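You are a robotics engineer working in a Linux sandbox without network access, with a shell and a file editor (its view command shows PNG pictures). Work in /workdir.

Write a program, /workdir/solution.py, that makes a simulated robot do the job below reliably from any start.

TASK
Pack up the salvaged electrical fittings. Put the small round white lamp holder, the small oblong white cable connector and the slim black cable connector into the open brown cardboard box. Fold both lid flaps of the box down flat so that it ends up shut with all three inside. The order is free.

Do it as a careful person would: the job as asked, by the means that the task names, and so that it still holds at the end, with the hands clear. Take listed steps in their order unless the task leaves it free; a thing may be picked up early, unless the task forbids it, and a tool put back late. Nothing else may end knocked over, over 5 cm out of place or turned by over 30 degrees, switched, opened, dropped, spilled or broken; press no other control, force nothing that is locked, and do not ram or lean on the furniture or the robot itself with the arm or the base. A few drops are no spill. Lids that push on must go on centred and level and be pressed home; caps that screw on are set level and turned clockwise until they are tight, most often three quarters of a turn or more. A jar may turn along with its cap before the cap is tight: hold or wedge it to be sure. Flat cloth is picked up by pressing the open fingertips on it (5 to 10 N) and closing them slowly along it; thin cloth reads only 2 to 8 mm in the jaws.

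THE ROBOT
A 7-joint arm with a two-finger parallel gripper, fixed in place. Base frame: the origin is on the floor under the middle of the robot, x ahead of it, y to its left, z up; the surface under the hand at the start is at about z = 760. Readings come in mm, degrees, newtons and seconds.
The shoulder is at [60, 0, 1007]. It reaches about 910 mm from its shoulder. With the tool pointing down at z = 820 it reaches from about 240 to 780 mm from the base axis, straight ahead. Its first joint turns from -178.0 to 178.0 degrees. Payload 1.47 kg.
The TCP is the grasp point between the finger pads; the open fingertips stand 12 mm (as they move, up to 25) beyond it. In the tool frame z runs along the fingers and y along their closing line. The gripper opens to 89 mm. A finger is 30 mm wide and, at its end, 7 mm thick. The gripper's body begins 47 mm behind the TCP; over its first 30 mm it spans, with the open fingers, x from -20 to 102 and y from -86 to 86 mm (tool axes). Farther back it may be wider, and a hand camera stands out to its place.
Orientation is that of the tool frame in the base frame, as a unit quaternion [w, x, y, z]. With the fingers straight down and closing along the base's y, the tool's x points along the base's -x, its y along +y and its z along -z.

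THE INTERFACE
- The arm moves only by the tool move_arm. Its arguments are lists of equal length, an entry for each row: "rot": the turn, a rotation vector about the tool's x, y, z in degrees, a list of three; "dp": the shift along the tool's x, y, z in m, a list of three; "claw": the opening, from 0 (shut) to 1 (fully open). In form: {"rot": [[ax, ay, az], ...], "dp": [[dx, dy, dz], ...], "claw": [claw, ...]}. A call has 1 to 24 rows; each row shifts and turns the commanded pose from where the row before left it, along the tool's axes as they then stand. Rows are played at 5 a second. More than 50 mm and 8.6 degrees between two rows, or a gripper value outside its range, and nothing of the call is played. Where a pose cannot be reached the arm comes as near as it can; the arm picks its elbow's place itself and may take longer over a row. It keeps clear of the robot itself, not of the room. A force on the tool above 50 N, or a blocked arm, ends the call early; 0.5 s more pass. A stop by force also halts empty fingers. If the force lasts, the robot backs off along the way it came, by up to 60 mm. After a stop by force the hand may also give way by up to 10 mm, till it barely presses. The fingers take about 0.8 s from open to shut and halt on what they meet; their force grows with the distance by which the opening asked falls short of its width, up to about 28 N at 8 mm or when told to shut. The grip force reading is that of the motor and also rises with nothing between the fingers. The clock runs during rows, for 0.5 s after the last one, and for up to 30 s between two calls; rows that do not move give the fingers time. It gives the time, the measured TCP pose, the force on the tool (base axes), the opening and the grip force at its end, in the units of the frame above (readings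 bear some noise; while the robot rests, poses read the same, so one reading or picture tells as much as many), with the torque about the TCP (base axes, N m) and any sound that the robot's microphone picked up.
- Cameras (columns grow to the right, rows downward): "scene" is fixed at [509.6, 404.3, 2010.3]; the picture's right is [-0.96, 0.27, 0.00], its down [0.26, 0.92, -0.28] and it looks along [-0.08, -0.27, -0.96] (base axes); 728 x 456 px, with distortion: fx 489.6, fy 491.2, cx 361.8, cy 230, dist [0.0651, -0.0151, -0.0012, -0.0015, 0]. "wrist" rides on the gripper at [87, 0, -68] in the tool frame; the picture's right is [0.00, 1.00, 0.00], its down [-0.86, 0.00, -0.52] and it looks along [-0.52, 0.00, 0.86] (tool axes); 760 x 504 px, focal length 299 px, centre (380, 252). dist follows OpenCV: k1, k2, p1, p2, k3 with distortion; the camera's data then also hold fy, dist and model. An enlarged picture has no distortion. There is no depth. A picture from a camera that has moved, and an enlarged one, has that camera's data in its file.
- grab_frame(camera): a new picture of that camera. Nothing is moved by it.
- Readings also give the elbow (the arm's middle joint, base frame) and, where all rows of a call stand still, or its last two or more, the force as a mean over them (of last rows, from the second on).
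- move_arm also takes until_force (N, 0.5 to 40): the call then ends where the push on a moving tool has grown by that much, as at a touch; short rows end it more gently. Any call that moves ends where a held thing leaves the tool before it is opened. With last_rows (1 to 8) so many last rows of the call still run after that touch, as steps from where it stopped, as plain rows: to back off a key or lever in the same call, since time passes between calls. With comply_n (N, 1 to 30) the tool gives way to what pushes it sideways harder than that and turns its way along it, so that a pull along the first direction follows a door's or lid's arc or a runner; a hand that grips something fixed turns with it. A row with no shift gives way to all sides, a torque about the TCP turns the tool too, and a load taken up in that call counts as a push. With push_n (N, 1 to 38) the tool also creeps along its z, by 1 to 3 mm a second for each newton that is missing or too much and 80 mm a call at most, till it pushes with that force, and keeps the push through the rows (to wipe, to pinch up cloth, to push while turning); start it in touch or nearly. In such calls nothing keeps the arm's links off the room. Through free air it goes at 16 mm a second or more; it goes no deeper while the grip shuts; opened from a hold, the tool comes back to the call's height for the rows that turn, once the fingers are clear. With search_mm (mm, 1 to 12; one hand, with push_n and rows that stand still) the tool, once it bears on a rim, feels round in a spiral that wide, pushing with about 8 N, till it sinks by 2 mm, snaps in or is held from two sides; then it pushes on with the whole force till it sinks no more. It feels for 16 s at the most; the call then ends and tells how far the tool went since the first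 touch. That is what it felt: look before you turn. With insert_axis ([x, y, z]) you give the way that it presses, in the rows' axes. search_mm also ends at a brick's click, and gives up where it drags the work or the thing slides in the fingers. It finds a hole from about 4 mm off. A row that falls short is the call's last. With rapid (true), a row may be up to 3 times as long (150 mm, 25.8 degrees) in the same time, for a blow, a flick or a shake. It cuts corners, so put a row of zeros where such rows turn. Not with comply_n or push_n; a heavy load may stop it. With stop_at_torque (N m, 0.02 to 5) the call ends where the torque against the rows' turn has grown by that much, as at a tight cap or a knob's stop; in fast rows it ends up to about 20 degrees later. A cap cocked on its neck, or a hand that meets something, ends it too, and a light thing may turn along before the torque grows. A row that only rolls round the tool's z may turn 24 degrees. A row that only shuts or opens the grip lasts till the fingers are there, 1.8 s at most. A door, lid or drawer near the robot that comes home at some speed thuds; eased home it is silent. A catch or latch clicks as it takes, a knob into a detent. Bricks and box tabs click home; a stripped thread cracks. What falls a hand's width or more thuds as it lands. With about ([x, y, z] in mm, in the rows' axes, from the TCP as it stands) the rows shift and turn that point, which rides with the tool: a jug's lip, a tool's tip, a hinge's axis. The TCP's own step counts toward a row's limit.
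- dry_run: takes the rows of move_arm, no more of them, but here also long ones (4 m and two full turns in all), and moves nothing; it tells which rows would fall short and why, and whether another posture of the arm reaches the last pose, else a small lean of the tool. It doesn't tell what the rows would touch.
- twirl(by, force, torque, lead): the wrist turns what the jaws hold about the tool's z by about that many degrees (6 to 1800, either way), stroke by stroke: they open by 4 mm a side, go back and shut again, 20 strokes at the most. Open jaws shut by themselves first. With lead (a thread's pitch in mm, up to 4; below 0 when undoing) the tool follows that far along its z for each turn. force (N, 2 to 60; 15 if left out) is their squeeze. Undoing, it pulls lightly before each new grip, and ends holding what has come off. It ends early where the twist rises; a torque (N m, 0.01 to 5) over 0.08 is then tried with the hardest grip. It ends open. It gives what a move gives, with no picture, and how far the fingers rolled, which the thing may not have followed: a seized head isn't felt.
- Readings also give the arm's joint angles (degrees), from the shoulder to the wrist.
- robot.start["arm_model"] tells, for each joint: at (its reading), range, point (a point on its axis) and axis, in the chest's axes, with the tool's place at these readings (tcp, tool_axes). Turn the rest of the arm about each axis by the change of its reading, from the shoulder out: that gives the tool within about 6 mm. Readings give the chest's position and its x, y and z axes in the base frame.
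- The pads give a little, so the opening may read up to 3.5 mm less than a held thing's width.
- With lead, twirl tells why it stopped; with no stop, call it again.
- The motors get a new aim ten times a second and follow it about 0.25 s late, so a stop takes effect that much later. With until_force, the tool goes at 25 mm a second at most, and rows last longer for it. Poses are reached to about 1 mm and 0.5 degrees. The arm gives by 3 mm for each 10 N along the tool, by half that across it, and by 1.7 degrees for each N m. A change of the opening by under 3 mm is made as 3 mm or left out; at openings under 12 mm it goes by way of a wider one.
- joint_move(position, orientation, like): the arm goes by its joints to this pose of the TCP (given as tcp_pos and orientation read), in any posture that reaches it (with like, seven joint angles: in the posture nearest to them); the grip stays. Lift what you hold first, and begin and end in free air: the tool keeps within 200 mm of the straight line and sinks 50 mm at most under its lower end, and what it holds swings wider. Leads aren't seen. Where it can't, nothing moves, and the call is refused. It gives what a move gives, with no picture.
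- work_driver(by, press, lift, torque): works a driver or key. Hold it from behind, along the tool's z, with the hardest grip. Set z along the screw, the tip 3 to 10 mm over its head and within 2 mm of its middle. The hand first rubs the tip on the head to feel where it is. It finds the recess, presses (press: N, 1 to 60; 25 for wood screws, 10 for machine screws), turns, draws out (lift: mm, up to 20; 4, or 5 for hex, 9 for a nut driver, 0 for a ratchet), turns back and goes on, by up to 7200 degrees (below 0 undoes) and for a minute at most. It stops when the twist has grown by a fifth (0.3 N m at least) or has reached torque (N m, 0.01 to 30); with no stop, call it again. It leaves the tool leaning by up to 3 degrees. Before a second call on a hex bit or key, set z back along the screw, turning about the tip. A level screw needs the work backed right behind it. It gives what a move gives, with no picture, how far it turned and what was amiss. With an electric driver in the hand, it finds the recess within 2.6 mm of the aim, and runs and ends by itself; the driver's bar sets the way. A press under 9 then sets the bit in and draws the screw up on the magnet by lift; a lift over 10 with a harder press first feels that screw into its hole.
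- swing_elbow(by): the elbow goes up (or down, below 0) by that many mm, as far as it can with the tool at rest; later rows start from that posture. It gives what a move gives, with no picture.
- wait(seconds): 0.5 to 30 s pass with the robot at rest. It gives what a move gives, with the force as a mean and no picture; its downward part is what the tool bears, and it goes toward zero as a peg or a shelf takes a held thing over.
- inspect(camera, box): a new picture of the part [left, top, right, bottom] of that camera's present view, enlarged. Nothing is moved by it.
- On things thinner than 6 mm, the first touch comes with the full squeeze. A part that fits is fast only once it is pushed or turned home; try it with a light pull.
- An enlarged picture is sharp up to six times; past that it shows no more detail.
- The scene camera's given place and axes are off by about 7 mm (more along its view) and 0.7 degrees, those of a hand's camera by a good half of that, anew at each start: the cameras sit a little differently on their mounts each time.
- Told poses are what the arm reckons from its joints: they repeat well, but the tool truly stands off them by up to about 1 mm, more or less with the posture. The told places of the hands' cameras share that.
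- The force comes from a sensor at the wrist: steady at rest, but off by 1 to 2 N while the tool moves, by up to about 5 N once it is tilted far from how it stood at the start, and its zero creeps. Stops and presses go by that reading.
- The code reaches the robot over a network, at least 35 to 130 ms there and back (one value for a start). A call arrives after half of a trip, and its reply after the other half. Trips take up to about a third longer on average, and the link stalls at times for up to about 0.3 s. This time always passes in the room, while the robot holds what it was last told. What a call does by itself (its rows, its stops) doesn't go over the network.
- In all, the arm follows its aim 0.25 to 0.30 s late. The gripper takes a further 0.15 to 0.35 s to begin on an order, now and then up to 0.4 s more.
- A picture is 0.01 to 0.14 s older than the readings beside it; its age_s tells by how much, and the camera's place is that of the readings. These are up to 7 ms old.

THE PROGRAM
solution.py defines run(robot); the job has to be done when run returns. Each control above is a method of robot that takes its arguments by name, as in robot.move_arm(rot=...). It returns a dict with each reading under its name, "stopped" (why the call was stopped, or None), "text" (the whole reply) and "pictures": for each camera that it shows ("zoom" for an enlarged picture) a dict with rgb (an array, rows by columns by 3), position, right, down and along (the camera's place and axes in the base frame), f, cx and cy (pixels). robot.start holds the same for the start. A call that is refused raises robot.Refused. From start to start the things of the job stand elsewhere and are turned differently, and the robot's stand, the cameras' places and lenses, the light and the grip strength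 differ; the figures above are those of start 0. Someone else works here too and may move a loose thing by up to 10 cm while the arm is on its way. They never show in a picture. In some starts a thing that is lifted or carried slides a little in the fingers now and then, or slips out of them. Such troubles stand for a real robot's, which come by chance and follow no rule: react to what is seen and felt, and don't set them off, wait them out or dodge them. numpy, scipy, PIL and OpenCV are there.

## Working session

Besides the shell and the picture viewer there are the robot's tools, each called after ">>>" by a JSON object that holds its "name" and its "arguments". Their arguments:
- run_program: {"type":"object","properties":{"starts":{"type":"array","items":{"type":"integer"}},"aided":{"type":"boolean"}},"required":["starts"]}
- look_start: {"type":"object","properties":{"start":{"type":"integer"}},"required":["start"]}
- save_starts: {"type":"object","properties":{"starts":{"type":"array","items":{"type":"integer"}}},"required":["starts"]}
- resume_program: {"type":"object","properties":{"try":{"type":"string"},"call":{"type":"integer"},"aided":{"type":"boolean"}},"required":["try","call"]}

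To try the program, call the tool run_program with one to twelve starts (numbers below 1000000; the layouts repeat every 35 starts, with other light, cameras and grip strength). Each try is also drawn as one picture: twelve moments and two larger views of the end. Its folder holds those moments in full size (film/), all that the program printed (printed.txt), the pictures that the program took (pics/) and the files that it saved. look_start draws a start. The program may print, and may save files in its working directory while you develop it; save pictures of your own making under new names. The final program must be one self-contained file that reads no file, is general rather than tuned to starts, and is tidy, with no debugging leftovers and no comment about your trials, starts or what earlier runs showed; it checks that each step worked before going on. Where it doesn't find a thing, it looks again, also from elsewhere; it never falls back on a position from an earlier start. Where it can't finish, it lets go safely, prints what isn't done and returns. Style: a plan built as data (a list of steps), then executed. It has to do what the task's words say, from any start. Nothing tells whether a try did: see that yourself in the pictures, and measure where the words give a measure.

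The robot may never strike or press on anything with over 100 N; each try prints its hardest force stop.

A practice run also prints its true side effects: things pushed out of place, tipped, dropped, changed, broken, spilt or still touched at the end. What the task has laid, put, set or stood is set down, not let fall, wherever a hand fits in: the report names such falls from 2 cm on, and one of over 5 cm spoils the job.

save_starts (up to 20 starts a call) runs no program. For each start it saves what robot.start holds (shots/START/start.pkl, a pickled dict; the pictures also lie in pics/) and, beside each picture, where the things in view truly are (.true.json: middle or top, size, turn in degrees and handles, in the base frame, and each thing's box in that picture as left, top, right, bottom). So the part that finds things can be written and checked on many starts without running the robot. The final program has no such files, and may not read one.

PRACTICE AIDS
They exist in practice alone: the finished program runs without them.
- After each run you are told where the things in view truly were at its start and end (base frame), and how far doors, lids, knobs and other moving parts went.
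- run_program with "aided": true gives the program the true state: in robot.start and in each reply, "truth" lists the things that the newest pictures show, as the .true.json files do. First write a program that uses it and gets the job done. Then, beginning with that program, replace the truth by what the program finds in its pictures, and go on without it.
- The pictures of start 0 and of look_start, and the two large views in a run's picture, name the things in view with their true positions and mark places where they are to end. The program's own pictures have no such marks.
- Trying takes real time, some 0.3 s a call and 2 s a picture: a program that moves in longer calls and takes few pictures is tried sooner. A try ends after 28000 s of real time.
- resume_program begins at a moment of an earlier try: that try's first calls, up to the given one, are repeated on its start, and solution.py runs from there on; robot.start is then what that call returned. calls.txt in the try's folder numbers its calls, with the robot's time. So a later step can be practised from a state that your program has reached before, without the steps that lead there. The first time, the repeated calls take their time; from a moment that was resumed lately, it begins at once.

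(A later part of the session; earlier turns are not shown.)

```bash
cd /workdir; python3 -c "
import json,pickle
for i in range(20):
    s=pickle.load(open(f'shots/{i}/start.pkl','rb'))
    print(i,s['tcp_pos'],s['orientation'],s['pictures']['scene']['position'])
    t=json.load(open(f'shots/{i}/pics/000_scene.true.json'))
    for x in (t if isinstance(t,list) else t.get('things',t)): print('   ',x)
"
```

```text
0 [279.2, 155.7, 1280.9] [-0.001, -0.001, 1.0, 0.001] [ 509.6  404.3 2010.3]
    {'name': 'white lamp holder', 'centre': [544.0, 278.0, 772.0], 'size': [41.0, 41.0, 24.0], 'yaw': 43.0, 'tilt': 0, 'foot_top_z': [760.0, 784.0], 'box': [325, 310, 342, 328]}
    {'name': 'white cable connector', 'centre': [370.0, 318.0, 769.0], 'size': [22.0, 63.0, 18.0], 'yaw': -126.0, 'tilt': 0, 'foot_top_z': [760.0, 778.0], 'box': [393, 309, 418, 322]}
    {'name': 'black cable connector', 'centre': [390.0, 485.0, 767.0], 'size': [62.0, 18.0, 14.0], 'yaw': 66.0, 'tilt': 0, 'foot_top_z': [760.0, 774.0], 'box': [413, 373, 422, 401]}
    {'name': 'back box flap', 'centre': [660.0, -76.0, 1025.0], 'handles': [[660.0, -68.0, 1067.0]], 'moves': 'turns', 'axis': [-1.0, 0.0, 0.0], 'pivot': [660.0, -85.0, 980.0], 'now': 100.0, 'shut_open': [0.0, 150.0], 'box': [169, 141, 293, 182]}
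    {'name': 'front box flap', 'centre': [660.0, -284.0, 1025.0], 'handles': [[660.0, -293.0, 1067.0]], 'moves': 'turns', 'axis': [1.0, 0.0, 0.0], 'pivot': [660.0, -275.0, 980.0], 'now': 100.0, 'shut_open': [0.0, 150.0], 'box': [149, 49, 274, 106]}
1 [319.1, -24.1, 1280.5] [-0.001, -0.001, 1.0, 0.001] [ 266.9  -14.  2009.3]
    {'name': 'white lamp holder', 'centre': [533.0, 290.0, 772.0], 'size': [41.0, 41.0, 24.0], 'yaw': -153.0, 'tilt': 0, 'foot_top_z': [760.0, 784.0], 'box': [326, 163, 345, 184]}
    {'name': 'cardboard box', 'top': [660.0, -130.0, 764.0], 'size': [236.0, 174.0], 'yaw': 0.0}
    {'name': 'white cable connector', 'centre': [351.0, 450.0, 769.0], 'size': [22.0, 63.0, 18.0], 'yaw': -30.0, 'tilt': 0, 'foot_top_z': [760.0, 778.0], 'box': [213, 178, 229, 207]}
    {'name': 'black cable connector', 'centre': [498.0, 405.0, 767.0], 'size': [62.0, 18.0, 14.0], 'yaw': 55.0, 'tilt': 0, 'foot_top_z': [760.0, 774.0], 'box': [278, 141, 291, 169]}
    {'name': 'back box flap', 'centre': [660.0, -26.0, 1025.0], 'handles': [[660.0, -18.0, 1067.0]], 'moves': 'turns', 'axis': [-1.0, 0.0, 0.0], 'pivot': [660.0, -35.0, 980.0], 'now': 100.0, 'shut_open': [0.0, 150.0], 'box': [475, 113, 570, 248]}
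    {'name': 'front box flap', 'centre': [660.0, -234.0, 1025.0], 'handles': [[660.0, -242.0, 1067.0]], 'moves': 'turns', 'axis': [1.0, 0.0, 0.0], 'pivot': [660.0, -225.0, 980.0], 'now': 100.0, 'shut_open': [0.0, 150.0], 'box': [570, 196, 691, 323]}
2 [319.9, 20.8, 1296.7] [0.001, 0.001, 1.0, 0.002] [ 409.5  -58.2 1988.1]
    {'name': 'white lamp holder', 'centre': [553.0, 135.0, 772.0], 'size': [41.0, 41.0, 24.0], 'yaw': 39.0, 'tilt': 0, 'foot_top_z': [760.0, 784.0], 'box': [413, 203, 431, 222]}
    {'name': 'cardboard box', 'top': [660.0, -130.0, 764.0], 'size': [236.0, 174.0], 'yaw': 0.0}
    {'name': 'white cable connector', 'centre': [334.0, 302.0, 769.0], 'size': [22.0, 63.0, 18.0], 'yaw': 90.0, 'tilt': 0, 'foot_top_z': [760.0, 778.0], 'box': [322, 137, 348, 147]}
    {'name': 'black cable connector', 'centre': [534.0, 264.0, 767.0], 'size': [62.0, 18.0, 14.0], 'yaw': -31.0, 'tilt': 0, 'foot_top_z': [760.0, 774.0], 'box': [404, 151, 427, 169]}
    {'name': 'back box flap', 'centre': [660.0, -26.0, 1025.0], 'handles': [[660.0, -18.0, 1067.0]], 'moves': 'turns', 'axis': [-1.0, 0.0, 0.0], 'pivot': [660.0, -35.0, 980.0], 'now': 100.0, 'shut_open': [0.0, 150.0], 'box': [423, 272, 567, 289]}
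    {'name': 'front box flap', 'centre': [660.0, -234.0, 1025.0], 'handles': [[660.0, -243.0, 1067.0]], 'moves': 'turns', 'axis': [1.0, 0.0, 0.0], 'pivot': [660.0, -225.0, 980.0], 'now': 100.0, 'shut_open': [0.0, 150.0], 'box': [420, 381, 568, 409]}
3 [320.2, -12.3, 1257.8] [0.0, 0.0, 1.0, 0.0] [ 421.5  -43.9 2003.5]
    {'name': 'white lamp holder', 'centre': [499.0, 227.0, 772.0], 'size': [41.0, 41.0, 24.0], 'yaw': 126.0, 'tilt': 0, 'foot_top_z': [760.0, 784.0], 'box': [381, 166, 398, 184]}
    {'name': 'cardboard box', 'top': [660.0, -130.0, 764.0], 'size': [236.0, 174.0], 'yaw': 0.0}
    {'name': 'white cable connector', 'centre': [361.0, 382.0, 769.0], 'size': [22.0, 63.0, 18.0], 'yaw': 155.0, 'tilt': 0, 'foot_top_z': [760.0, 778.0], 'box': [323, 103, 339, 128]}
    {'name': 'black cable connector', 'centre': [496.0, 296.0, 767.0], 'size': [62.0, 18.0, 14.0], 'yaw': -23.0, 'tilt': 0, 'foot_top_z': [760.0, 774.0], 'box': [375, 141, 399, 154]}
    {'name': 'back box flap', 'centre': [660.0, -26.0, 1025.0], 'handles': [[660.0, -18.0, 1067.0]], 'moves': 'turns', 'axis': [-1.0, 0.0, 0.0], 'pivot': [660.0, -35.0, 980.0], 'now': 100.0, 'shut_open': [0.0, 150.0], 'box': [418, 267, 560, 282]}
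    {'name': 'front box flap', 'centre': [660.0, -234.0, 1025.0], 'handles': [[660.0, -242.0, 1067.0]], 'moves': 'turns', 'axis': [1.0, 0.0, 0.0], 'pivot': [660.0, -225.0, 980.0], 'now': 100.0, 'shut_open': [0.0, 150.0], 'box': [421, 377, 570, 402]}
4 [413.0, -138.7, 1235.6] [0.0, 0.0, 1.0, 0.0] [ 234.2  330.7 2015.1]
    {'name': 'white lamp holder', 'centre': [547.0, 365.0, 772.0], 'size': [41.0, 41.0, 24.0], 'yaw': 34.0, 'tilt': 0, 'foot_top_z': [760.0, 784.0], 'box': [288, 258, 304, 273]}
    {'name': 'cardboard box', 'top': [660.0, -80.0, 764.0], 'size': [236.0, 174.0], 'yaw': 0.0}
    {'name': 'white cable connector', 'centre': [358.0, 392.0, 769.0], 'size': [22.0, 63.0, 18.0], 'yaw': 36.0, 'tilt': 0, 'foot_top_z': [760.0, 778.0], 'box': [314, 318, 328, 342]}
    {'name': 'black cable connector', 'centre': [393.0, 566.0, 767.0], 'size': [62.0, 18.0, 14.0], 'yaw': 173.0, 'tilt': 0, 'foot_top_z': [760.0, 774.0], 'box': [251, 342, 264, 366]}
    {'name': 'back box flap', 'centre': [660.0, 24.0, 1025.0], 'handles': [[660.0, 32.0, 1067.0]], 'moves': 'turns', 'axis': [-1.0, 0.0, 0.0], 'pivot': [660.0, 15.0, 980.0], 'now': 100.0, 'shut_open': [0.0, 150.0], 'box': [350, 86, 409, 180]}
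    {'name': 'front box flap', 'centre': [660.0, -184.0, 1025.0], 'handles': [[660.0, -193.0, 1067.0]], 'moves': 'turns', 'axis': [1.0, 0.0, 0.0], 'pivot': [660.0, -175.0, 980.0], 'now': 100.0, 'shut_open': [0.0, 150.0], 'box': [418, 43, 489, 143]}
    {'name': 'bench grinder switch', 'centre': [441.0, -276.0, 888.0], 'handles': [[438.0, -276.0, 888.0]], 'moves': 'turns', 'axis': [0.96, 0.0, -0.28], 'pivot': [449.0, -276.0, 885.0], 'now': 0.0, 'shut_open': [0.0, 60.0], 'box': [512, 164, 521, 172]}
    {'name': 'spindle lock button', 'centre': [439.0, -129.0, 844.0], 'moves': 'slides', 'axis': [0.0, 0.0, -1.0], 'now': -0.0, 'shut_open': [0.0, 3.0], 'box': [464, 199, 471, 203]}
    {'name': 'angle grinder switch', 'centre': [358.0, -80.0, 817.0], 'handles': [[358.0, -76.0, 817.0]], 'moves': 'slides', 'axis': [0.99, -0.14, 0.09], 'now': -0.0, 'shut_open': [0.0, 9.0], 'box': [465, 233, 471, 240]}
    {'name': 'angle grinder', 'centre': [346.0, -167.0, 806.0], 'size': [210.0, 247.0, 91.0], 'yaw': -90.0, 'tilt': 0, 'foot_top_z': [760.0, 851.0], 'box': [439, 181, 516, 285]}
5 [303.1, 104.5, 1213.7] [0.0, 0.001, 1.0, 0.0] [ 523.2  243.  1980.7]
    {'name': 'white lamp holder', 'centre': [532.0, 366.0, 772.0], 'size': [41.0, 41.0, 24.0], 'yaw': 103.0, 'tilt': 0, 'foot_top_z': [760.0, 784.0], 'box': [379, 373, 399, 395]}
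    {'name': 'cardboard box', 'top': [660.0, -130.0, 764.0], 'size': [236.0, 174.0], 'yaw': 0.0}
    {'name': 'white cable connector', 'centre': [381.0, 224.0, 769.0], 'size': [22.0, 63.0, 18.0], 'yaw': -159.0, 'tilt': 0, 'foot_top_z': [760.0, 778.0], 'box': [411, 277, 437, 301]}
    {'name': 'black cable connector', 'centre': [493.0, 262.0, 767.0], 'size': [62.0, 18.0, 14.0], 'yaw': -2.0, 'tilt': 0, 'foot_top_z': [760.0, 774.0], 'box': [371, 320, 399, 338]}
    {'name': 'back box flap', 'centre': [660.0, -26.0, 1025.0], 'handles': [[660.0, -18.0, 1067.0]], 'moves': 'turns', 'axis': [-1.0, 0.0, 0.0], 'pivot': [660.0, -35.0, 980.0], 'now': 100.0, 'shut_open': [0.0, 150.0], 'box': [152, 183, 296, 249]}
    {'name': 'front box flap', 'centre': [660.0, -234.0, 1025.0], 'handles': [[660.0, -243.0, 1067.0]], 'moves': 'turns', 'axis': [1.0, 0.0, 0.0], 'pivot': [660.0, -225.0, 980.0], 'now': 100.0, 'shut_open': [0.0, 150.0], 'box': [100, 66, 253, 153]}
    {'name': 'drill direction switch', 'centre': [445.0, 32.0, 809.0], 'handles': [[445.0, 32.0, 824.0]], 'moves': 'slides', 'axis': [0.0, 0.0, -1.0], 'now': 0.0, 'shut_open': [0.0, 5.0], 'box': [355, 213, 362, 220]}
    {'name': 'electric drill', 'centre': [392.0, 50.0, 797.0], 'size': [149.0, 208.0, 74.0], 'yaw': -90.0, 'tilt': 0, 'foot_top_z': [760.0, 834.0], 'box': [328, 184, 439, 265]}
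    {'name': 'drill trigger', 'centre': [419.0, 16.0, 793.0], 'handles': [[419.0, 6.0, 793.0]], 'moves': 'slides', 'axis': [-0.08, 1.0, 0.0], 'now': -0.0, 'shut_open': [0.0, 8.0], 'box': [360, 200, 374, 212]}
6 [340.2, -176.4, 1279.6] [-0.001, 0.0, 1.0, 0.001] [ 193.8   12.5 1962.2]
    {'name': 'white lamp holder', 'centre': [483.0, 210.0, 772.0], 'size': [41.0, 41.0, 24.0], 'yaw': -180.0, 'tilt': 0, 'foot_top_z': [760.0, 784.0], 'box': [305, 257, 326, 280]}
    {'name': 'cardboard box', 'top': [660.0, -130.0, 764.0], 'size': [236.0, 174.0], 'yaw': 0.0}
    {'name': 'white cable connector', 'centre': [406.0, 409.0, 769.0], 'size': [22.0, 63.0, 18.0], 'yaw': 177.0, 'tilt': 0, 'foot_top_z': [760.0, 778.0], 'box': [195, 265, 226, 282]}
    {'name': 'black cable connector', 'centre': [557.0, 221.0, 767.0], 'size': [62.0, 18.0, 14.0], 'yaw': 57.0, 'tilt': 0, 'foot_top_z': [760.0, 774.0], 'box': [313, 223, 335, 248]}
    {'name': 'back box flap', 'centre': [660.0, -26.0, 1025.0], 'handles': [[660.0, -18.0, 1067.0]], 'moves': 'turns', 'axis': [-1.0, 0.0, 0.0], 'pivot': [660.0, -35.0, 980.0], 'now': 100.0, 'shut_open': [0.0, 150.0], 'box': [451, 99, 494, 252]}
    {'name': 'front box flap', 'centre': [660.0, -234.0, 1025.0], 'handles': [[660.0, -243.0, 1067.0]], 'moves': 'turns', 'axis': [1.0, 0.0, 0.0], 'pivot': [660.0, -225.0, 980.0], 'now': 100.0, 'shut_open': [0.0, 150.0], 'box': [564, 138, 628, 289]}
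    {'name': 'bench grinder switch', 'centre': [441.0, -326.0, 888.0], 'handles': [[438.0, -326.0, 888.0]], 'moves': 'turns', 'axis': [0.96, 0.0, -0.28], 'pivot': [449.0, -326.0, 885.0], 'now': 0.0, 'shut_open': [0.0, 60.0]}
    {'name': 'spindle lock button', 'centre': [439.0, -179.0, 844.0], 'moves': 'slides', 'axis': [0.0, 0.0, -1.0], 'now': -0.0, 'shut_open': [0.0, 3.0], 'box': [498, 344, 509, 352]}
7 [240.2, 212.3, 1285.0] [-0.001, 0.0, 1.0, -0.001] [ 373.3 -226.8 1975.6]
    {'name': 'white lamp holder', 'centre': [507.0, 241.0, 772.0], 'size': [41.0, 41.0, 24.0], 'yaw': 169.0, 'tilt': 0, 'foot_top_z': [760.0, 784.0], 'box': [386, 146, 406, 168]}
    {'name': 'cardboard box', 'top': [660.0, -130.0, 764.0], 'size': [236.0, 174.0], 'yaw': 0.0}
    {'name': 'white cable connector', 'centre': [312.0, 197.0, 769.0], 'size': [22.0, 63.0, 18.0], 'yaw': 34.0, 'tilt': 0, 'foot_top_z': [760.0, 778.0], 'box': [294, 176, 318, 202]}
    {'name': 'black cable connector', 'centre': [509.0, 374.0, 767.0], 'size': [62.0, 18.0, 14.0], 'yaw': -103.0, 'tilt': 0, 'foot_top_z': [760.0, 774.0], 'box': [383, 87, 392, 115]}
    {'name': 'back box flap', 'centre': [660.0, -26.0, 1025.0], 'handles': [[660.0, -18.0, 1067.0]], 'moves': 'turns', 'axis': [-1.0, 0.0, 0.0], 'pivot': [660.0, -35.0, 980.0], 'now': 100.0, 'shut_open': [0.0, 150.0], 'box': [443, 215, 609, 261]}
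    {'name': 'front box flap', 'centre': [660.0, -234.0, 1025.0], 'handles': [[660.0, -243.0, 1067.0]], 'moves': 'turns', 'axis': [1.0, 0.0, 0.0], 'pivot': [660.0, -225.0, 980.0], 'now': 100.0, 'shut_open': [0.0, 150.0], 'box': [464, 355, 649, 390]}
8 [379.7, -119.5, 1244.3] [0.0, -0.001, 1.0, -0.001] [ 348.5  457.8 1940.8]
    {'name': 'white lamp holder', 'centre': [517.0, 225.0, 772.0], 'size': [41.0, 41.0, 24.0], 'yaw': 126.0, 'tilt': 0, 'foot_top_z': [760.0, 784.0], 'box': [321, 270, 336, 286]}
    {'name': 'white cable connector', 'centre': [452.0, 377.0, 769.0], 'size': [22.0, 63.0, 18.0], 'yaw': 121.0, 'tilt': 0, 'foot_top_z': [760.0, 778.0], 'box': [321, 330, 344, 342]}
    {'name': 'black cable connector', 'centre': [324.0, 480.0, 767.0], 'size': [62.0, 18.0, 14.0], 'yaw': 170.0, 'tilt': 0, 'foot_top_z': [760.0, 774.0], 'box': [354, 382, 377, 398]}
    {'name': 'back box flap', 'centre': [660.0, -26.0, 1025.0], 'handles': [[660.0, -18.0, 1067.0]], 'moves': 'turns', 'axis': [-1.0, 0.0, 0.0], 'pivot': [660.0, -35.0, 980.0], 'now': 100.0, 'shut_open': [0.0, 150.0], 'box': [247, 124, 348, 165]}
    {'name': 'front box flap', 'centre': [660.0, -234.0, 1025.0], 'handles': [[660.0, -243.0, 1067.0]], 'moves': 'turns', 'axis': [1.0, 0.0, 0.0], 'pivot': [660.0, -225.0, 980.0], 'now': 100.0, 'shut_open': [0.0, 150.0], 'box': [281, 53, 371, 105]}
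    {'name': 'spindle lock button', 'centre': [439.0, -179.0, 844.0], 'moves': 'slides', 'axis': [0.0, 0.0, -1.0], 'now': -0.0, 'shut_open': [0.0, 3.0], 'box': [392, 151, 397, 157]}
    {'name': 'bench grinder switch', 'centre': [441.0, -326.0, 888.0], 'handles': [[438.0, -326.0, 888.0]], 'moves': 'turns', 'axis': [0.96, 0.0, -0.28], 'pivot': [449.0, -326.0, 885.0], 'now': 0.0, 'shut_open': [0.0, 60.0], 'box': [406, 101, 412, 109]}
    {'name': 'angle grinder switch', 'centre': [358.0, -130.0, 817.0], 'handles': [[358.0, -126.0, 817.0]], 'moves': 'slides', 'axis': [0.99, -0.14, 0.09], 'now': -0.0, 'shut_open': [0.0, 9.0], 'box': [412, 177, 419, 182]}
    {'name': 'angle grinder', 'centre': [346.0, -217.0, 806.0], 'size': [210.0, 247.0, 91.0], 'yaw': -90.0, 'tilt': 0, 'foot_top_z': [760.0, 851.0], 'box': [378, 119, 453, 198]}
9 [307.3, 90.6, 1281.7] [0.0, 0.001, 1.0, 0.0] [ 436.1   -6.9 2028.2]
    {'name': 'white lamp holder', 'centre': [543.0, 227.0, 772.0], 'size': [41.0, 41.0, 24.0], 'yaw': -118.0, 'tilt': 0, 'foot_top_z': [760.0, 784.0], 'box': [398, 198, 412, 212]}
    {'name': 'cardboard box', 'top': [660.0, -180.0, 764.0], 'size': [236.0, 174.0], 'yaw': 0.0}
    {'name': 'white cable connector', 'centre': [370.0, 420.0, 769.0], 'size': [22.0, 63.0, 18.0], 'yaw': 96.0, 'tilt': 0, 'foot_top_z': [760.0, 778.0], 'box': [352, 137, 371, 144]}
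    {'name': 'black cable connector', 'centre': [484.0, 314.0, 767.0], 'size': [62.0, 18.0, 14.0], 'yaw': 24.0, 'tilt': 0, 'foot_top_z': [760.0, 774.0], 'box': [382, 173, 401, 181]}
    {'name': 'back box flap', 'centre': [660.0, -76.0, 1025.0], 'handles': [[660.0, -68.0, 1067.0]], 'moves': 'turns', 'axis': [-1.0, 0.0, 0.0], 'pivot': [660.0, -85.0, 980.0], 'now': 100.0, 'shut_open': [0.0, 150.0], 'box': [394, 303, 500, 323]}
    {'name': 'front box flap', 'centre': [660.0, -284.0, 1025.0], 'handles': [[660.0, -293.0, 1067.0]], 'moves': 'turns', 'axis': [1.0, 0.0, 0.0], 'pivot': [660.0, -275.0, 980.0], 'now': 100.0, 'shut_open': [0.0, 150.0], 'box': [382, 381, 489, 419]}
10 [415.3, 106.4, 1209.6] [0.0, 0.002, 1.0, -0.001] [ 528.6 -100.9 1999.6]
    {'name': 'white lamp holder', 'centre': [551.0, 326.0, 772.0], 'size': [41.0, 41.0, 24.0], 'yaw': 77.0, 'tilt': 0, 'foot_top_z': [760.0, 784.0], 'box': [368, 143, 384, 162]}
    {'name': 'cardboard box', 'top': [710.0, -130.0, 764.0], 'size': [236.0, 174.0], 'yaw': 0.0}
    {'name': 'white cable connector', 'centre': [480.0, 421.0, 769.0], 'size': [22.0, 63.0, 18.0], 'yaw': 172.0, 'tilt': 0, 'foot_top_z': [760.0, 778.0], 'box': [343, 104, 355, 129]}
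    {'name': 'black cable connector', 'centre': [434.0, 514.0, 767.0], 'size': [62.0, 18.0, 14.0], 'yaw': 108.0, 'tilt': 0, 'foot_top_z': [760.0, 774.0], 'box': [329, 70, 339, 94]}
    {'name': 'back box flap', 'centre': [710.0, -26.0, 1025.0], 'handles': [[710.0, -18.0, 1067.0]], 'moves': 'turns', 'axis': [-1.0, 0.0, 0.0], 'pivot': [710.0, -35.0, 980.0], 'now': 100.0, 'shut_open': [0.0, 150.0], 'box': [391, 278, 529, 297]}
    {'name': 'front box flap', 'centre': [710.0, -234.0, 1025.0], 'handles': [[710.0, -243.0, 1067.0]], 'moves': 'turns', 'axis': [1.0, 0.0, 0.0], 'pivot': [710.0, -225.0, 980.0], 'now': 100.0, 'shut_open': [0.0, 150.0], 'box': [387, 390, 533, 416]}
    {'name': 'drill direction switch', 'centre': [495.0, 32.0, 809.0], 'handles': [[495.0, 32.0, 824.0]], 'moves': 'slides', 'axis': [0.0, 0.0, -1.0], 'now': 0.0, 'shut_open': [0.0, 5.0], 'box': [347, 262, 351, 269]}
    {'name': 'electric drill', 'centre': [442.0, 50.0, 797.0], 'size': [149.0, 208.0, 74.0], 'yaw': -90.0, 'tilt': 0, 'foot_top_z': [760.0, 834.0], 'box': [281, 228, 369, 291]}
    {'name': 'drill trigger', 'centre': [469.0, 16.0, 793.0], 'handles': [[469.0, 6.0, 793.0]], 'moves': 'slides', 'axis': [-0.08, 1.0, 0.0], 'now': -0.0, 'shut_open': [0.0, 8.0], 'box': [332, 269, 343, 278]}
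11 [382.3, -85.4, 1214.4] [-0.001, -0.001, 1.0, -0.001] [ 293.5  318.7 2007.2]
    {'name': 'white lamp holder', 'centre': [508.0, 330.0, 772.0], 'size': [41.0, 41.0, 24.0], 'yaw': -91.0, 'tilt': 0, 'foot_top_z': [760.0, 784.0], 'box': [295, 303, 311, 319]}
    {'name': 'cardboard box', 'top': [660.0, -130.0, 764.0], 'size': [236.0, 174.0], 'yaw': 0.0}
    {'name': 'white cable connector', 'centre': [391.0, 322.0, 769.0], 'size': [22.0, 63.0, 18.0], 'yaw': 137.0, 'tilt': 0, 'foot_top_z': [760.0, 778.0], 'box': [325, 335, 350, 344]}
    {'name': 'black cable connector', 'centre': [438.0, 493.0, 767.0], 'size': [62.0, 18.0, 14.0], 'yaw': 82.0, 'tilt': 0, 'foot_top_z': [760.0, 774.0], 'box': [266, 367, 289, 387]}
    {'name': 'back box flap', 'centre': [660.0, -26.0, 1025.0], 'handles': [[660.0, -18.0, 1067.0]], 'moves': 'turns', 'axis': [-1.0, 0.0, 0.0], 'pivot': [660.0, -35.0, 980.0], 'now': 100.0, 'shut_open': [0.0, 150.0], 'box': [309, 102, 392, 183]}
    {'name': 'front box flap', 'centre': [660.0, -234.0, 1025.0], 'handles': [[660.0, -243.0, 1067.0]], 'moves': 'turns', 'axis': [1.0, 0.0, 0.0], 'pivot': [660.0, -225.0, 980.0], 'now': 100.0, 'shut_open': [0.0, 150.0], 'box': [371, 41, 456, 129]}
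    {'name': 'spindle lock button', 'centre': [439.0, -179.0, 844.0], 'moves': 'slides', 'axis': [0.0, 0.0, -1.0], 'now': -0.0, 'shut_open': [0.0, 3.0], 'box': [448, 184, 454, 190]}
    {'name': 'angle grinder switch', 'centre': [358.0, -130.0, 817.0], 'handles': [[358.0, -126.0, 817.0]], 'moves': 'slides', 'axis': [0.99, -0.14, 0.09], 'now': -0.0, 'shut_open': [0.0, 9.0], 'box': [457, 219, 464, 226]}
    {'name': 'bench grinder switch', 'centre': [441.0, -326.0, 888.0], 'handles': [[438.0, -326.0, 888.0]], 'moves': 'turns', 'axis': [0.96, 0.0, -0.28], 'pivot': [449.0, -326.0, 885.0], 'now': 0.0, 'shut_open': [0.0, 60.0]}
    {'name': 'angle grinder', 'centre': [346.0, -217.0, 806.0], 'size': [210.0, 247.0, 91.0], 'yaw': -90.0, 'tilt': 0, 'foot_top_z': [760.0, 851.0], 'box': [425, 176, 495, 232]}
    {'name': 'drill direction switch', 'centre': [445.0, 32.0, 809.0], 'handles': [[445.0, 32.0, 824.0]], 'moves': 'slides', 'axis': [0.0, 0.0, -1.0], 'now': 0.0, 'shut_open': [0.0, 5.0], 'box': [395, 240, 399, 246]}
    {'name': 'drill chuck', 'centre': [471.0, -71.0, 790.0], 'moves': 'turns', 'axis': [0.08, -1.0, 0.0], 'pivot': [471.0, -75.0, 790.0], 'now': 0.0, 'shut_open': [0.0, 360.0], 'box': [405, 205, 423, 223]}
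    {'name': 'drill trigger', 'centre': [419.0, 16.0, 793.0], 'handles': [[419.0, 6.0, 793.0]], 'moves': 'slides', 'axis': [-0.08, 1.0, 0.0], 'now': -0.0, 'shut_open': [0.0, 8.0], 'box': [403, 242, 413, 252]}
    {'name': 'drill torque collar', 'centre': [468.0, -37.0, 790.0], 'handles': [[468.0, -38.0, 790.0]], 'moves': 'turns', 'axis': [0.08, -1.0, 0.0], 'pivot': [468.0, -36.0, 790.0], 'now': 0.0, 'shut_open': [0.0, 120.0], 'box': [398, 214, 416, 232]}
    {'name': 'electric drill', 'centre': [392.0, 50.0, 797.0], 'size': [149.0, 208.0, 74.0], 'yaw': -90.0, 'tilt': 0, 'foot_top_z': [760.0, 834.0], 'box': [364, 220, 442, 302]}
12 [306.8, -92.2, 1277.0] [0.0, 0.0, 1.0, 0.0] [ 111.3   86.4 2336. ]
    {'name': 'white lamp holder', 'centre': [590.0, 376.0, 772.0], 'size': [41.0, 41.0, 24.0], 'yaw': 120.0, 'tilt': 0, 'foot_top_z': [760.0, 784.0], 'box': [274, 195, 290, 212]}
    {'name': 'cardboard box', 'top': [710.0, -80.0, 764.0], 'size': [236.0, 174.0], 'yaw': 0.0}
    {'name': 'white cable connector', 'centre': [366.0, 491.0, 769.0], 'size': [22.0, 63.0, 18.0], 'yaw': -121.0, 'tilt': 0, 'foot_top_z': [760.0, 778.0], 'box': [212, 265, 233, 286]}
    {'name': 'black cable connector', 'centre': [539.0, 439.0, 767.0], 'size': [62.0, 18.0, 14.0], 'yaw': 162.0, 'tilt': 0, 'foot_top_z': [760.0, 774.0], 'box': [249, 207, 264, 229]}
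    {'name': 'back box flap', 'centre': [710.0, 24.0, 1025.0], 'handles': [[710.0, 32.0, 1067.0]], 'moves': 'turns', 'axis': [-1.0, 0.0, 0.0], 'pivot': [710.0, 15.0, 980.0], 'now': 100.0, 'shut_open': [0.0, 150.0], 'box': [415, 91, 434, 204]}
    {'name': 'front box flap', 'centre': [710.0, -184.0, 1025.0], 'handles': [[710.0, -192.0, 1067.0]], 'moves': 'turns', 'axis': [1.0, 0.0, 0.0], 'pivot': [710.0, -175.0, 980.0], 'now': 100.0, 'shut_open': [0.0, 150.0], 'box': [497, 106, 527, 217]}
13 [316.6, -48.1, 1282.5] [0.0, 0.0, 1.0, 0.0] [ 522.   -24.2 1962. ]
    {'name': 'white lamp holder', 'centre': [539.0, 104.0, 772.0], 'size': [41.0, 41.0, 24.0], 'yaw': 93.0, 'tilt': 0, 'foot_top_z': [760.0, 784.0], 'box': [397, 240, 414, 256]}
    {'name': 'cardboard box', 'top': [660.0, -130.0, 764.0], 'size': [236.0, 174.0], 'yaw': 0.0}
    {'name': 'white cable connector', 'centre': [402.0, 265.0, 769.0], 'size': [22.0, 63.0, 18.0], 'yaw': -135.0, 'tilt': 0, 'foot_top_z': [760.0, 778.0], 'box': [414, 158, 423, 182]}
    {'name': 'black cable connector', 'centre': [556.0, 237.0, 767.0], 'size': [62.0, 18.0, 14.0], 'yaw': -78.0, 'tilt': 0, 'foot_top_z': [760.0, 774.0], 'box': [440, 211, 458, 232]}
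    {'name': 'back box flap', 'centre': [660.0, -26.0, 1025.0], 'handles': [[660.0, -18.0, 1067.0]], 'moves': 'turns', 'axis': [-1.0, 0.0, 0.0], 'pivot': [660.0, -35.0, 980.0], 'now': 100.0, 'shut_open': [0.0, 150.0], 'box': [363, 278, 455, 383]}
    {'name': 'front box flap', 'centre': [660.0, -234.0, 1025.0], 'handles': [[660.0, -242.0, 1067.0]], 'moves': 'turns', 'axis': [1.0, 0.0, 0.0], 'pivot': [660.0, -225.0, 980.0], 'now': 100.0, 'shut_open': [0.0, 150.0], 'box': [277, 342, 369, 461]}
14 [288.3, -139.5, 1284.0] [0.0, 0.001, 1.0, 0.0] [ 467.9  235.9 1946.8]
    {'name': 'white lamp holder', 'centre': [555.0, 35.0, 772.0], 'size': [41.0, 41.0, 24.0], 'yaw': -24.0, 'tilt': 0, 'foot_top_z': [760.0, 784.0], 'box': [295, 250, 315, 271]}
    {'name': 'cardboard box', 'top': [660.0, -180.0, 764.0], 'size': [236.0, 174.0], 'yaw': 0.0}
    {'name': 'white cable connector', 'centre': [445.0, 300.0, 769.0], 'size': [22.0, 63.0, 18.0], 'yaw': -59.0, 'tilt': 0, 'foot_top_z': [760.0, 778.0], 'box': [348, 376, 377, 400]}
    {'name': 'black cable connector', 'centre': [550.0, 271.0, 767.0], 'size': [62.0, 18.0, 14.0], 'yaw': 141.0, 'tilt': 0, 'foot_top_z': [760.0, 774.0], 'box': [297, 364, 325, 387]}
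    {'name': 'back box flap', 'centre': [660.0, -76.0, 1025.0], 'handles': [[660.0, -68.0, 1067.0]], 'moves': 'turns', 'axis': [-1.0, 0.0, 0.0], 'pivot': [660.0, -85.0, 980.0], 'now': 100.0, 'shut_open': [0.0, 150.0], 'box': [145, 166, 303, 183]}
    {'name': 'front box flap', 'centre': [660.0, -284.0, 1025.0], 'handles': [[660.0, -293.0, 1067.0]], 'moves': 'turns', 'axis': [1.0, 0.0, 0.0], 'pivot': [660.0, -275.0, 980.0], 'now': 100.0, 'shut_open': [0.0, 150.0], 'box': [147, 40, 300, 84]}
15 [316.2, -52.9, 1269.6] [-0.001, -0.001, 1.0, -0.002] [ 656.4 -186.5 1920.9]
    {'name': 'white lamp holder', 'centre': [533.0, 365.0, 772.0], 'size': [41.0, 41.0, 24.0], 'yaw': -108.0, 'tilt': 0, 'foot_top_z': [760.0, 784.0], 'box': [431, 190, 448, 207]}
    {'name': 'cardboard box', 'top': [660.0, -80.0, 764.0], 'size': [236.0, 174.0], 'yaw': 0.0}
    {'name': 'white cable connector', 'centre': [444.0, 504.0, 769.0], 'size': [22.0, 63.0, 18.0], 'yaw': 88.0, 'tilt': 0, 'foot_top_z': [760.0, 778.0], 'box': [428, 137, 449, 154]}
    {'name': 'black cable connector', 'centre': [601.0, 450.0, 767.0], 'size': [62.0, 18.0, 14.0], 'yaw': 9.0, 'tilt': 0, 'foot_top_z': [760.0, 774.0], 'box': [465, 182, 488, 195]}
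    {'name': 'back box flap', 'centre': [660.0, 24.0, 1025.0], 'handles': [[660.0, 32.0, 1067.0]], 'moves': 'turns', 'axis': [-1.0, 0.0, 0.0], 'pivot': [660.0, 15.0, 980.0], 'now': 100.0, 'shut_open': [0.0, 150.0], 'box': [367, 264, 485, 354]}
    {'name': 'front box flap', 'centre': [660.0, -184.0, 1025.0], 'handles': [[660.0, -192.0, 1067.0]], 'moves': 'turns', 'axis': [1.0, 0.0, 0.0], 'pivot': [660.0, -175.0, 980.0], 'now': 100.0, 'shut_open': [0.0, 150.0], 'box': [299, 360, 418, 456]}
16 [318.2, -37.7, 1288.3] [0.001, 0.001, 1.0, 0.0] [ 305.5    3.2 2019.4]
    {'name': 'white lamp holder', 'centre': [496.0, 242.0, 772.0], 'size': [41.0, 41.0, 24.0], 'yaw': 94.0, 'tilt': 0, 'foot_top_z': [760.0, 784.0], 'box': [275, 202, 296, 223]}
    {'name': 'cardboard box', 'top': [660.0, -130.0, 764.0], 'size': [236.0, 174.0], 'yaw': 0.0}
    {'name': 'white cable connector', 'centre': [373.0, 328.0, 769.0], 'size': [22.0, 63.0, 18.0], 'yaw': -89.0, 'tilt': 0, 'foot_top_z': [760.0, 778.0], 'box': [217, 237, 235, 267]}
    {'name': 'black cable connector', 'centre': [404.0, 495.0, 767.0], 'size': [62.0, 18.0, 14.0], 'yaw': 53.0, 'tilt': 0, 'foot_top_z': [760.0, 774.0], 'box': [149, 197, 168, 224]}
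    {'name': 'back box flap', 'centre': [660.0, -26.0, 1025.0], 'handles': [[660.0, -18.0, 1067.0]], 'moves': 'turns', 'axis': [-1.0, 0.0, 0.0], 'pivot': [660.0, -35.0, 980.0], 'now': 100.0, 'shut_open': [0.0, 150.0], 'box': [422, 74, 475, 224]}
    {'name': 'front box flap', 'centre': [660.0, -234.0, 1025.0], 'handles': [[660.0, -243.0, 1067.0]], 'moves': 'turns', 'axis': [1.0, 0.0, 0.0], 'pivot': [660.0, -225.0, 980.0], 'now': 100.0, 'shut_open': [0.0, 150.0], 'box': [530, 120, 604, 264]}
17 [321.3, -223.8, 1266.9] [0.0, 0.0, 1.0, 0.0] [ 494.5  -23.2 1989. ]
    {'name': 'white lamp holder', 'centre': [498.0, 455.0, 772.0], 'size': [41.0, 41.0, 24.0], 'yaw': -15.0, 'tilt': 0, 'foot_top_z': [760.0, 784.0], 'box': [416, 113, 433, 131]}
    {'name': 'cardboard box', 'top': [660.0, -80.0, 764.0], 'size': [236.0, 174.0], 'yaw': 0.0}
    {'name': 'white cable connector', 'centre': [375.0, 266.0, 769.0], 'size': [22.0, 63.0, 18.0], 'yaw': -10.0, 'tilt': 0, 'foot_top_z': [760.0, 778.0], 'box': [350, 162, 366, 185]}
    {'name': 'black cable connector', 'centre': [538.0, 285.0, 767.0], 'size': [62.0, 18.0, 14.0], 'yaw': -132.0, 'tilt': 0, 'foot_top_z': [760.0, 774.0], 'box': [407, 179, 430, 195]}
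    {'name': 'back box flap', 'centre': [660.0, 24.0, 1025.0], 'handles': [[660.0, 32.0, 1067.0]], 'moves': 'turns', 'axis': [-1.0, 0.0, 0.0], 'pivot': [660.0, 15.0, 980.0], 'now': 100.0, 'shut_open': [0.0, 150.0], 'box': [388, 273, 520, 325]}
    {'name': 'front box flap', 'centre': [660.0, -184.0, 1025.0], 'handles': [[660.0, -193.0, 1067.0]], 'moves': 'turns', 'axis': [1.0, 0.0, 0.0], 'pivot': [660.0, -175.0, 980.0], 'now': 100.0, 'shut_open': [0.0, 150.0], 'box': [354, 373, 484, 441]}
    {'name': 'bench grinder switch', 'centre': [441.0, -276.0, 888.0], 'handles': [[438.0, -276.0, 888.0]], 'moves': 'turns', 'axis': [0.96, 0.0, -0.28], 'pivot': [449.0, -276.0, 885.0], 'now': 0.0, 'shut_open': [0.0, 60.0], 'box': [296, 392, 305, 402]}
    {'name': 'spindle lock button', 'centre': [439.0, -129.0, 844.0], 'moves': 'slides', 'axis': [0.0, 0.0, -1.0], 'now': -0.0, 'shut_open': [0.0, 3.0], 'box': [322, 326, 329, 335]}
18 [337.2, 277.8, 1205.8] [0.0, 0.0, 1.0, 0.0] [ 678.  -209.4 1967.3]
    {'name': 'white lamp holder', 'centre': [544.0, 5.0, 772.0], 'size': [41.0, 41.0, 24.0], 'yaw': -92.0, 'tilt': 0, 'foot_top_z': [760.0, 784.0], 'box': [372, 257, 387, 273]}
    {'name': 'cardboard box', 'top': [660.0, -180.0, 764.0], 'size': [236.0, 174.0], 'yaw': 0.0}
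    {'name': 'white cable connector', 'centre': [423.0, 283.0, 769.0], 'size': [22.0, 63.0, 18.0], 'yaw': -53.0, 'tilt': 0, 'foot_top_z': [760.0, 778.0], 'box': [402, 164, 423, 174]}
    {'name': 'black cable connector', 'centre': [441.0, 494.0, 767.0], 'size': [62.0, 18.0, 14.0], 'yaw': -89.0, 'tilt': 0, 'foot_top_z': [760.0, 774.0], 'box': [455, 116, 471, 133]}
    {'name': 'back box flap', 'centre': [660.0, -76.0, 1025.0], 'handles': [[660.0, -68.0, 1067.0]], 'moves': 'turns', 'axis': [-1.0, 0.0, 0.0], 'pivot': [660.0, -85.0, 980.0], 'now': 100.0, 'shut_open': [0.0, 150.0], 'box': [354, 258, 453, 351]}
    {'name': 'front box flap', 'centre': [660.0, -284.0, 1025.0], 'handles': [[660.0, -293.0, 1067.0]], 'moves': 'turns', 'axis': [1.0, 0.0, 0.0], 'pivot': [660.0, -275.0, 980.0], 'now': 100.0, 'shut_open': [0.0, 150.0], 'box': [280, 337, 379, 438]}
19 [278.4, 282.6, 1230.9] [0.0, 0.0, 1.0, 0.0] [ 375.1   18.9 1984. ]
    {'name': 'white lamp holder', 'centre': [537.0, 230.0, 772.0], 'size': [41.0, 41.0, 24.0], 'yaw': 99.0, 'tilt': 0, 'foot_top_z': [760.0, 784.0], 'box': [308, 181, 329, 204]}
    {'name': 'cardboard box', 'top': [660.0, -80.0, 764.0], 'size': [236.0, 174.0], 'yaw': 0.0}
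    {'name': 'white cable connector', 'centre': [451.0, 487.0, 769.0], 'size': [22.0, 63.0, 18.0], 'yaw': 151.0, 'tilt': 0, 'foot_top_z': [760.0, 778.0], 'box': [181, 152, 202, 181]}
    {'name': 'black cable connector', 'centre': [434.0, 217.0, 767.0], 'size': [62.0, 18.0, 14.0], 'yaw': -151.0, 'tilt': 0, 'foot_top_z': [760.0, 774.0], 'box': [294, 224, 303, 254]}
    {'name': 'back box flap', 'centre': [660.0, 24.0, 1025.0], 'handles': [[660.0, 32.0, 1067.0]], 'moves': 'turns', 'axis': [-1.0, 0.0, 0.0], 'pivot': [660.0, 15.0, 980.0], 'now': 100.0, 'shut_open': [0.0, 150.0], 'box': [413, 84, 494, 232]}
    {'name': 'front box flap', 'centre': [660.0, -184.0, 1025.0], 'handles': [[660.0, -193.0, 1067.0]], 'moves': 'turns', 'axis': [1.0, 0.0, 0.0], 'pivot': [660.0, -175.0, 980.0], 'now': 100.0, 'shut_open': [0.0, 150.0], 'box': [518, 154, 621, 295]}
```

>>> {"name": "save_starts", "arguments": {"starts": [20,21,22,23,24,25,26,27,28,29,30,31,32,33,34,35,36,37,38,39]}}

```text
shots/20: start.pkl, pics/000_scene.true.json, pics/000_wrist.true.json
shots/21: start.pkl, pics/000_scene.true.json, pics/000_wrist.true.json
shots/22: start.pkl, pics/000_scene.true.json, pics/000_wrist.true.json
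shots/23: start.pkl, pics/000_scene.true.json, pics/000_wrist.true.json
shots/24: start.pkl, pics/000_scene.true.json, pics/000_wrist.true.json
shots/25: start.pkl, pics/000_scene.true.json, pics/000_wrist.true.json
shots/26: start.pkl, pics/000_scene.true.json, pics/000_wrist.true.json
shots/27: start.pkl, pics/000_scene.true.json, pics/000_wrist.true.json
shots/28: start.pkl, pics/000_scene.true.json, pics/000_wrist.true.json
shots/29: start.pkl, pics/000_scene.true.json, pics/000_wrist.true.json
shots/30: start.pkl, pics/000_scene.true.json, pics/000_wrist.true.json
shots/31: start.pkl, pics/000_scene.true.json, pics/000_wrist.true.json
shots/32: start.pkl, pics/000_scene.true.json, pics/000_wrist.true.json
shots/33: start.pkl, pics/000_scene.true.json, pics/000_wrist.true.json
shots/34: start.pkl, pics/000_scene.true.json, pics/000_wrist.true.json
shots/35: start.pkl, pics/000_scene.true.json, pics/000_wrist.true.json
shots/36: start.pkl, pics/000_scene.true.json, pics/000_wrist.true.json
shots/37: start.pkl, pics/000_scene.true.json, pics/000_wrist.true.json
shots/38: start.pkl, pics/000_scene.true.json, pics/000_wrist.true.json
shots/39: start.pkl, pics/000_scene.true.json, pics/000_wrist.true.json
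```

```bash
cd /workdir; mkdir -p viz; cat > mont.py <<'E'
import sys
from PIL import Image, ImageDraw
def mont(files,out,cols=3,scale=1.0,labels=None):
    ims=[Image.open(f).convert('RGB') if isinstance(f,str) else Image.fromarray(f) for f in files]
    w=int(max(i.width for i in ims)*scale);h=int(max(i.height for i in ims)*scale)
    rows=(len(ims)+cols-1)//cols
    M=Image.new('RGB',(w*cols,h*rows))
    for k,i in enumerate(ims):
        i=i.resize((int(i.width*scale),int(i.height*scale)),Image.LANCZOS)
        d=ImageDraw.Draw(i);t=str(labels[k] if labels else (files[k] if isinstance(files[k],str) else k));d.rectangle([0,0,6*len(t)+4,12],fill=(0,0,0));d.text((2,0),t,fill=(255,255,0))
        M.paste(i,((k%cols)*w,(k//cols)*h))
    M.save(out)
if __name__=='__main__':
    mont(sys.argv[4:],sys.argv[1],int(sys.argv[2]),float(sys.argv[3]))
E
python3 mont.py viz/a.png 3 0.85 shots/{1,2,3,4,5,6,7,8,9}/pics/000_scene.png; python3 mont.py viz/b.png 3 0.85 shots/{1,2,3,4,5,6,7,8,9}/pics/000_wrist.png
```

```text
(no output)
```

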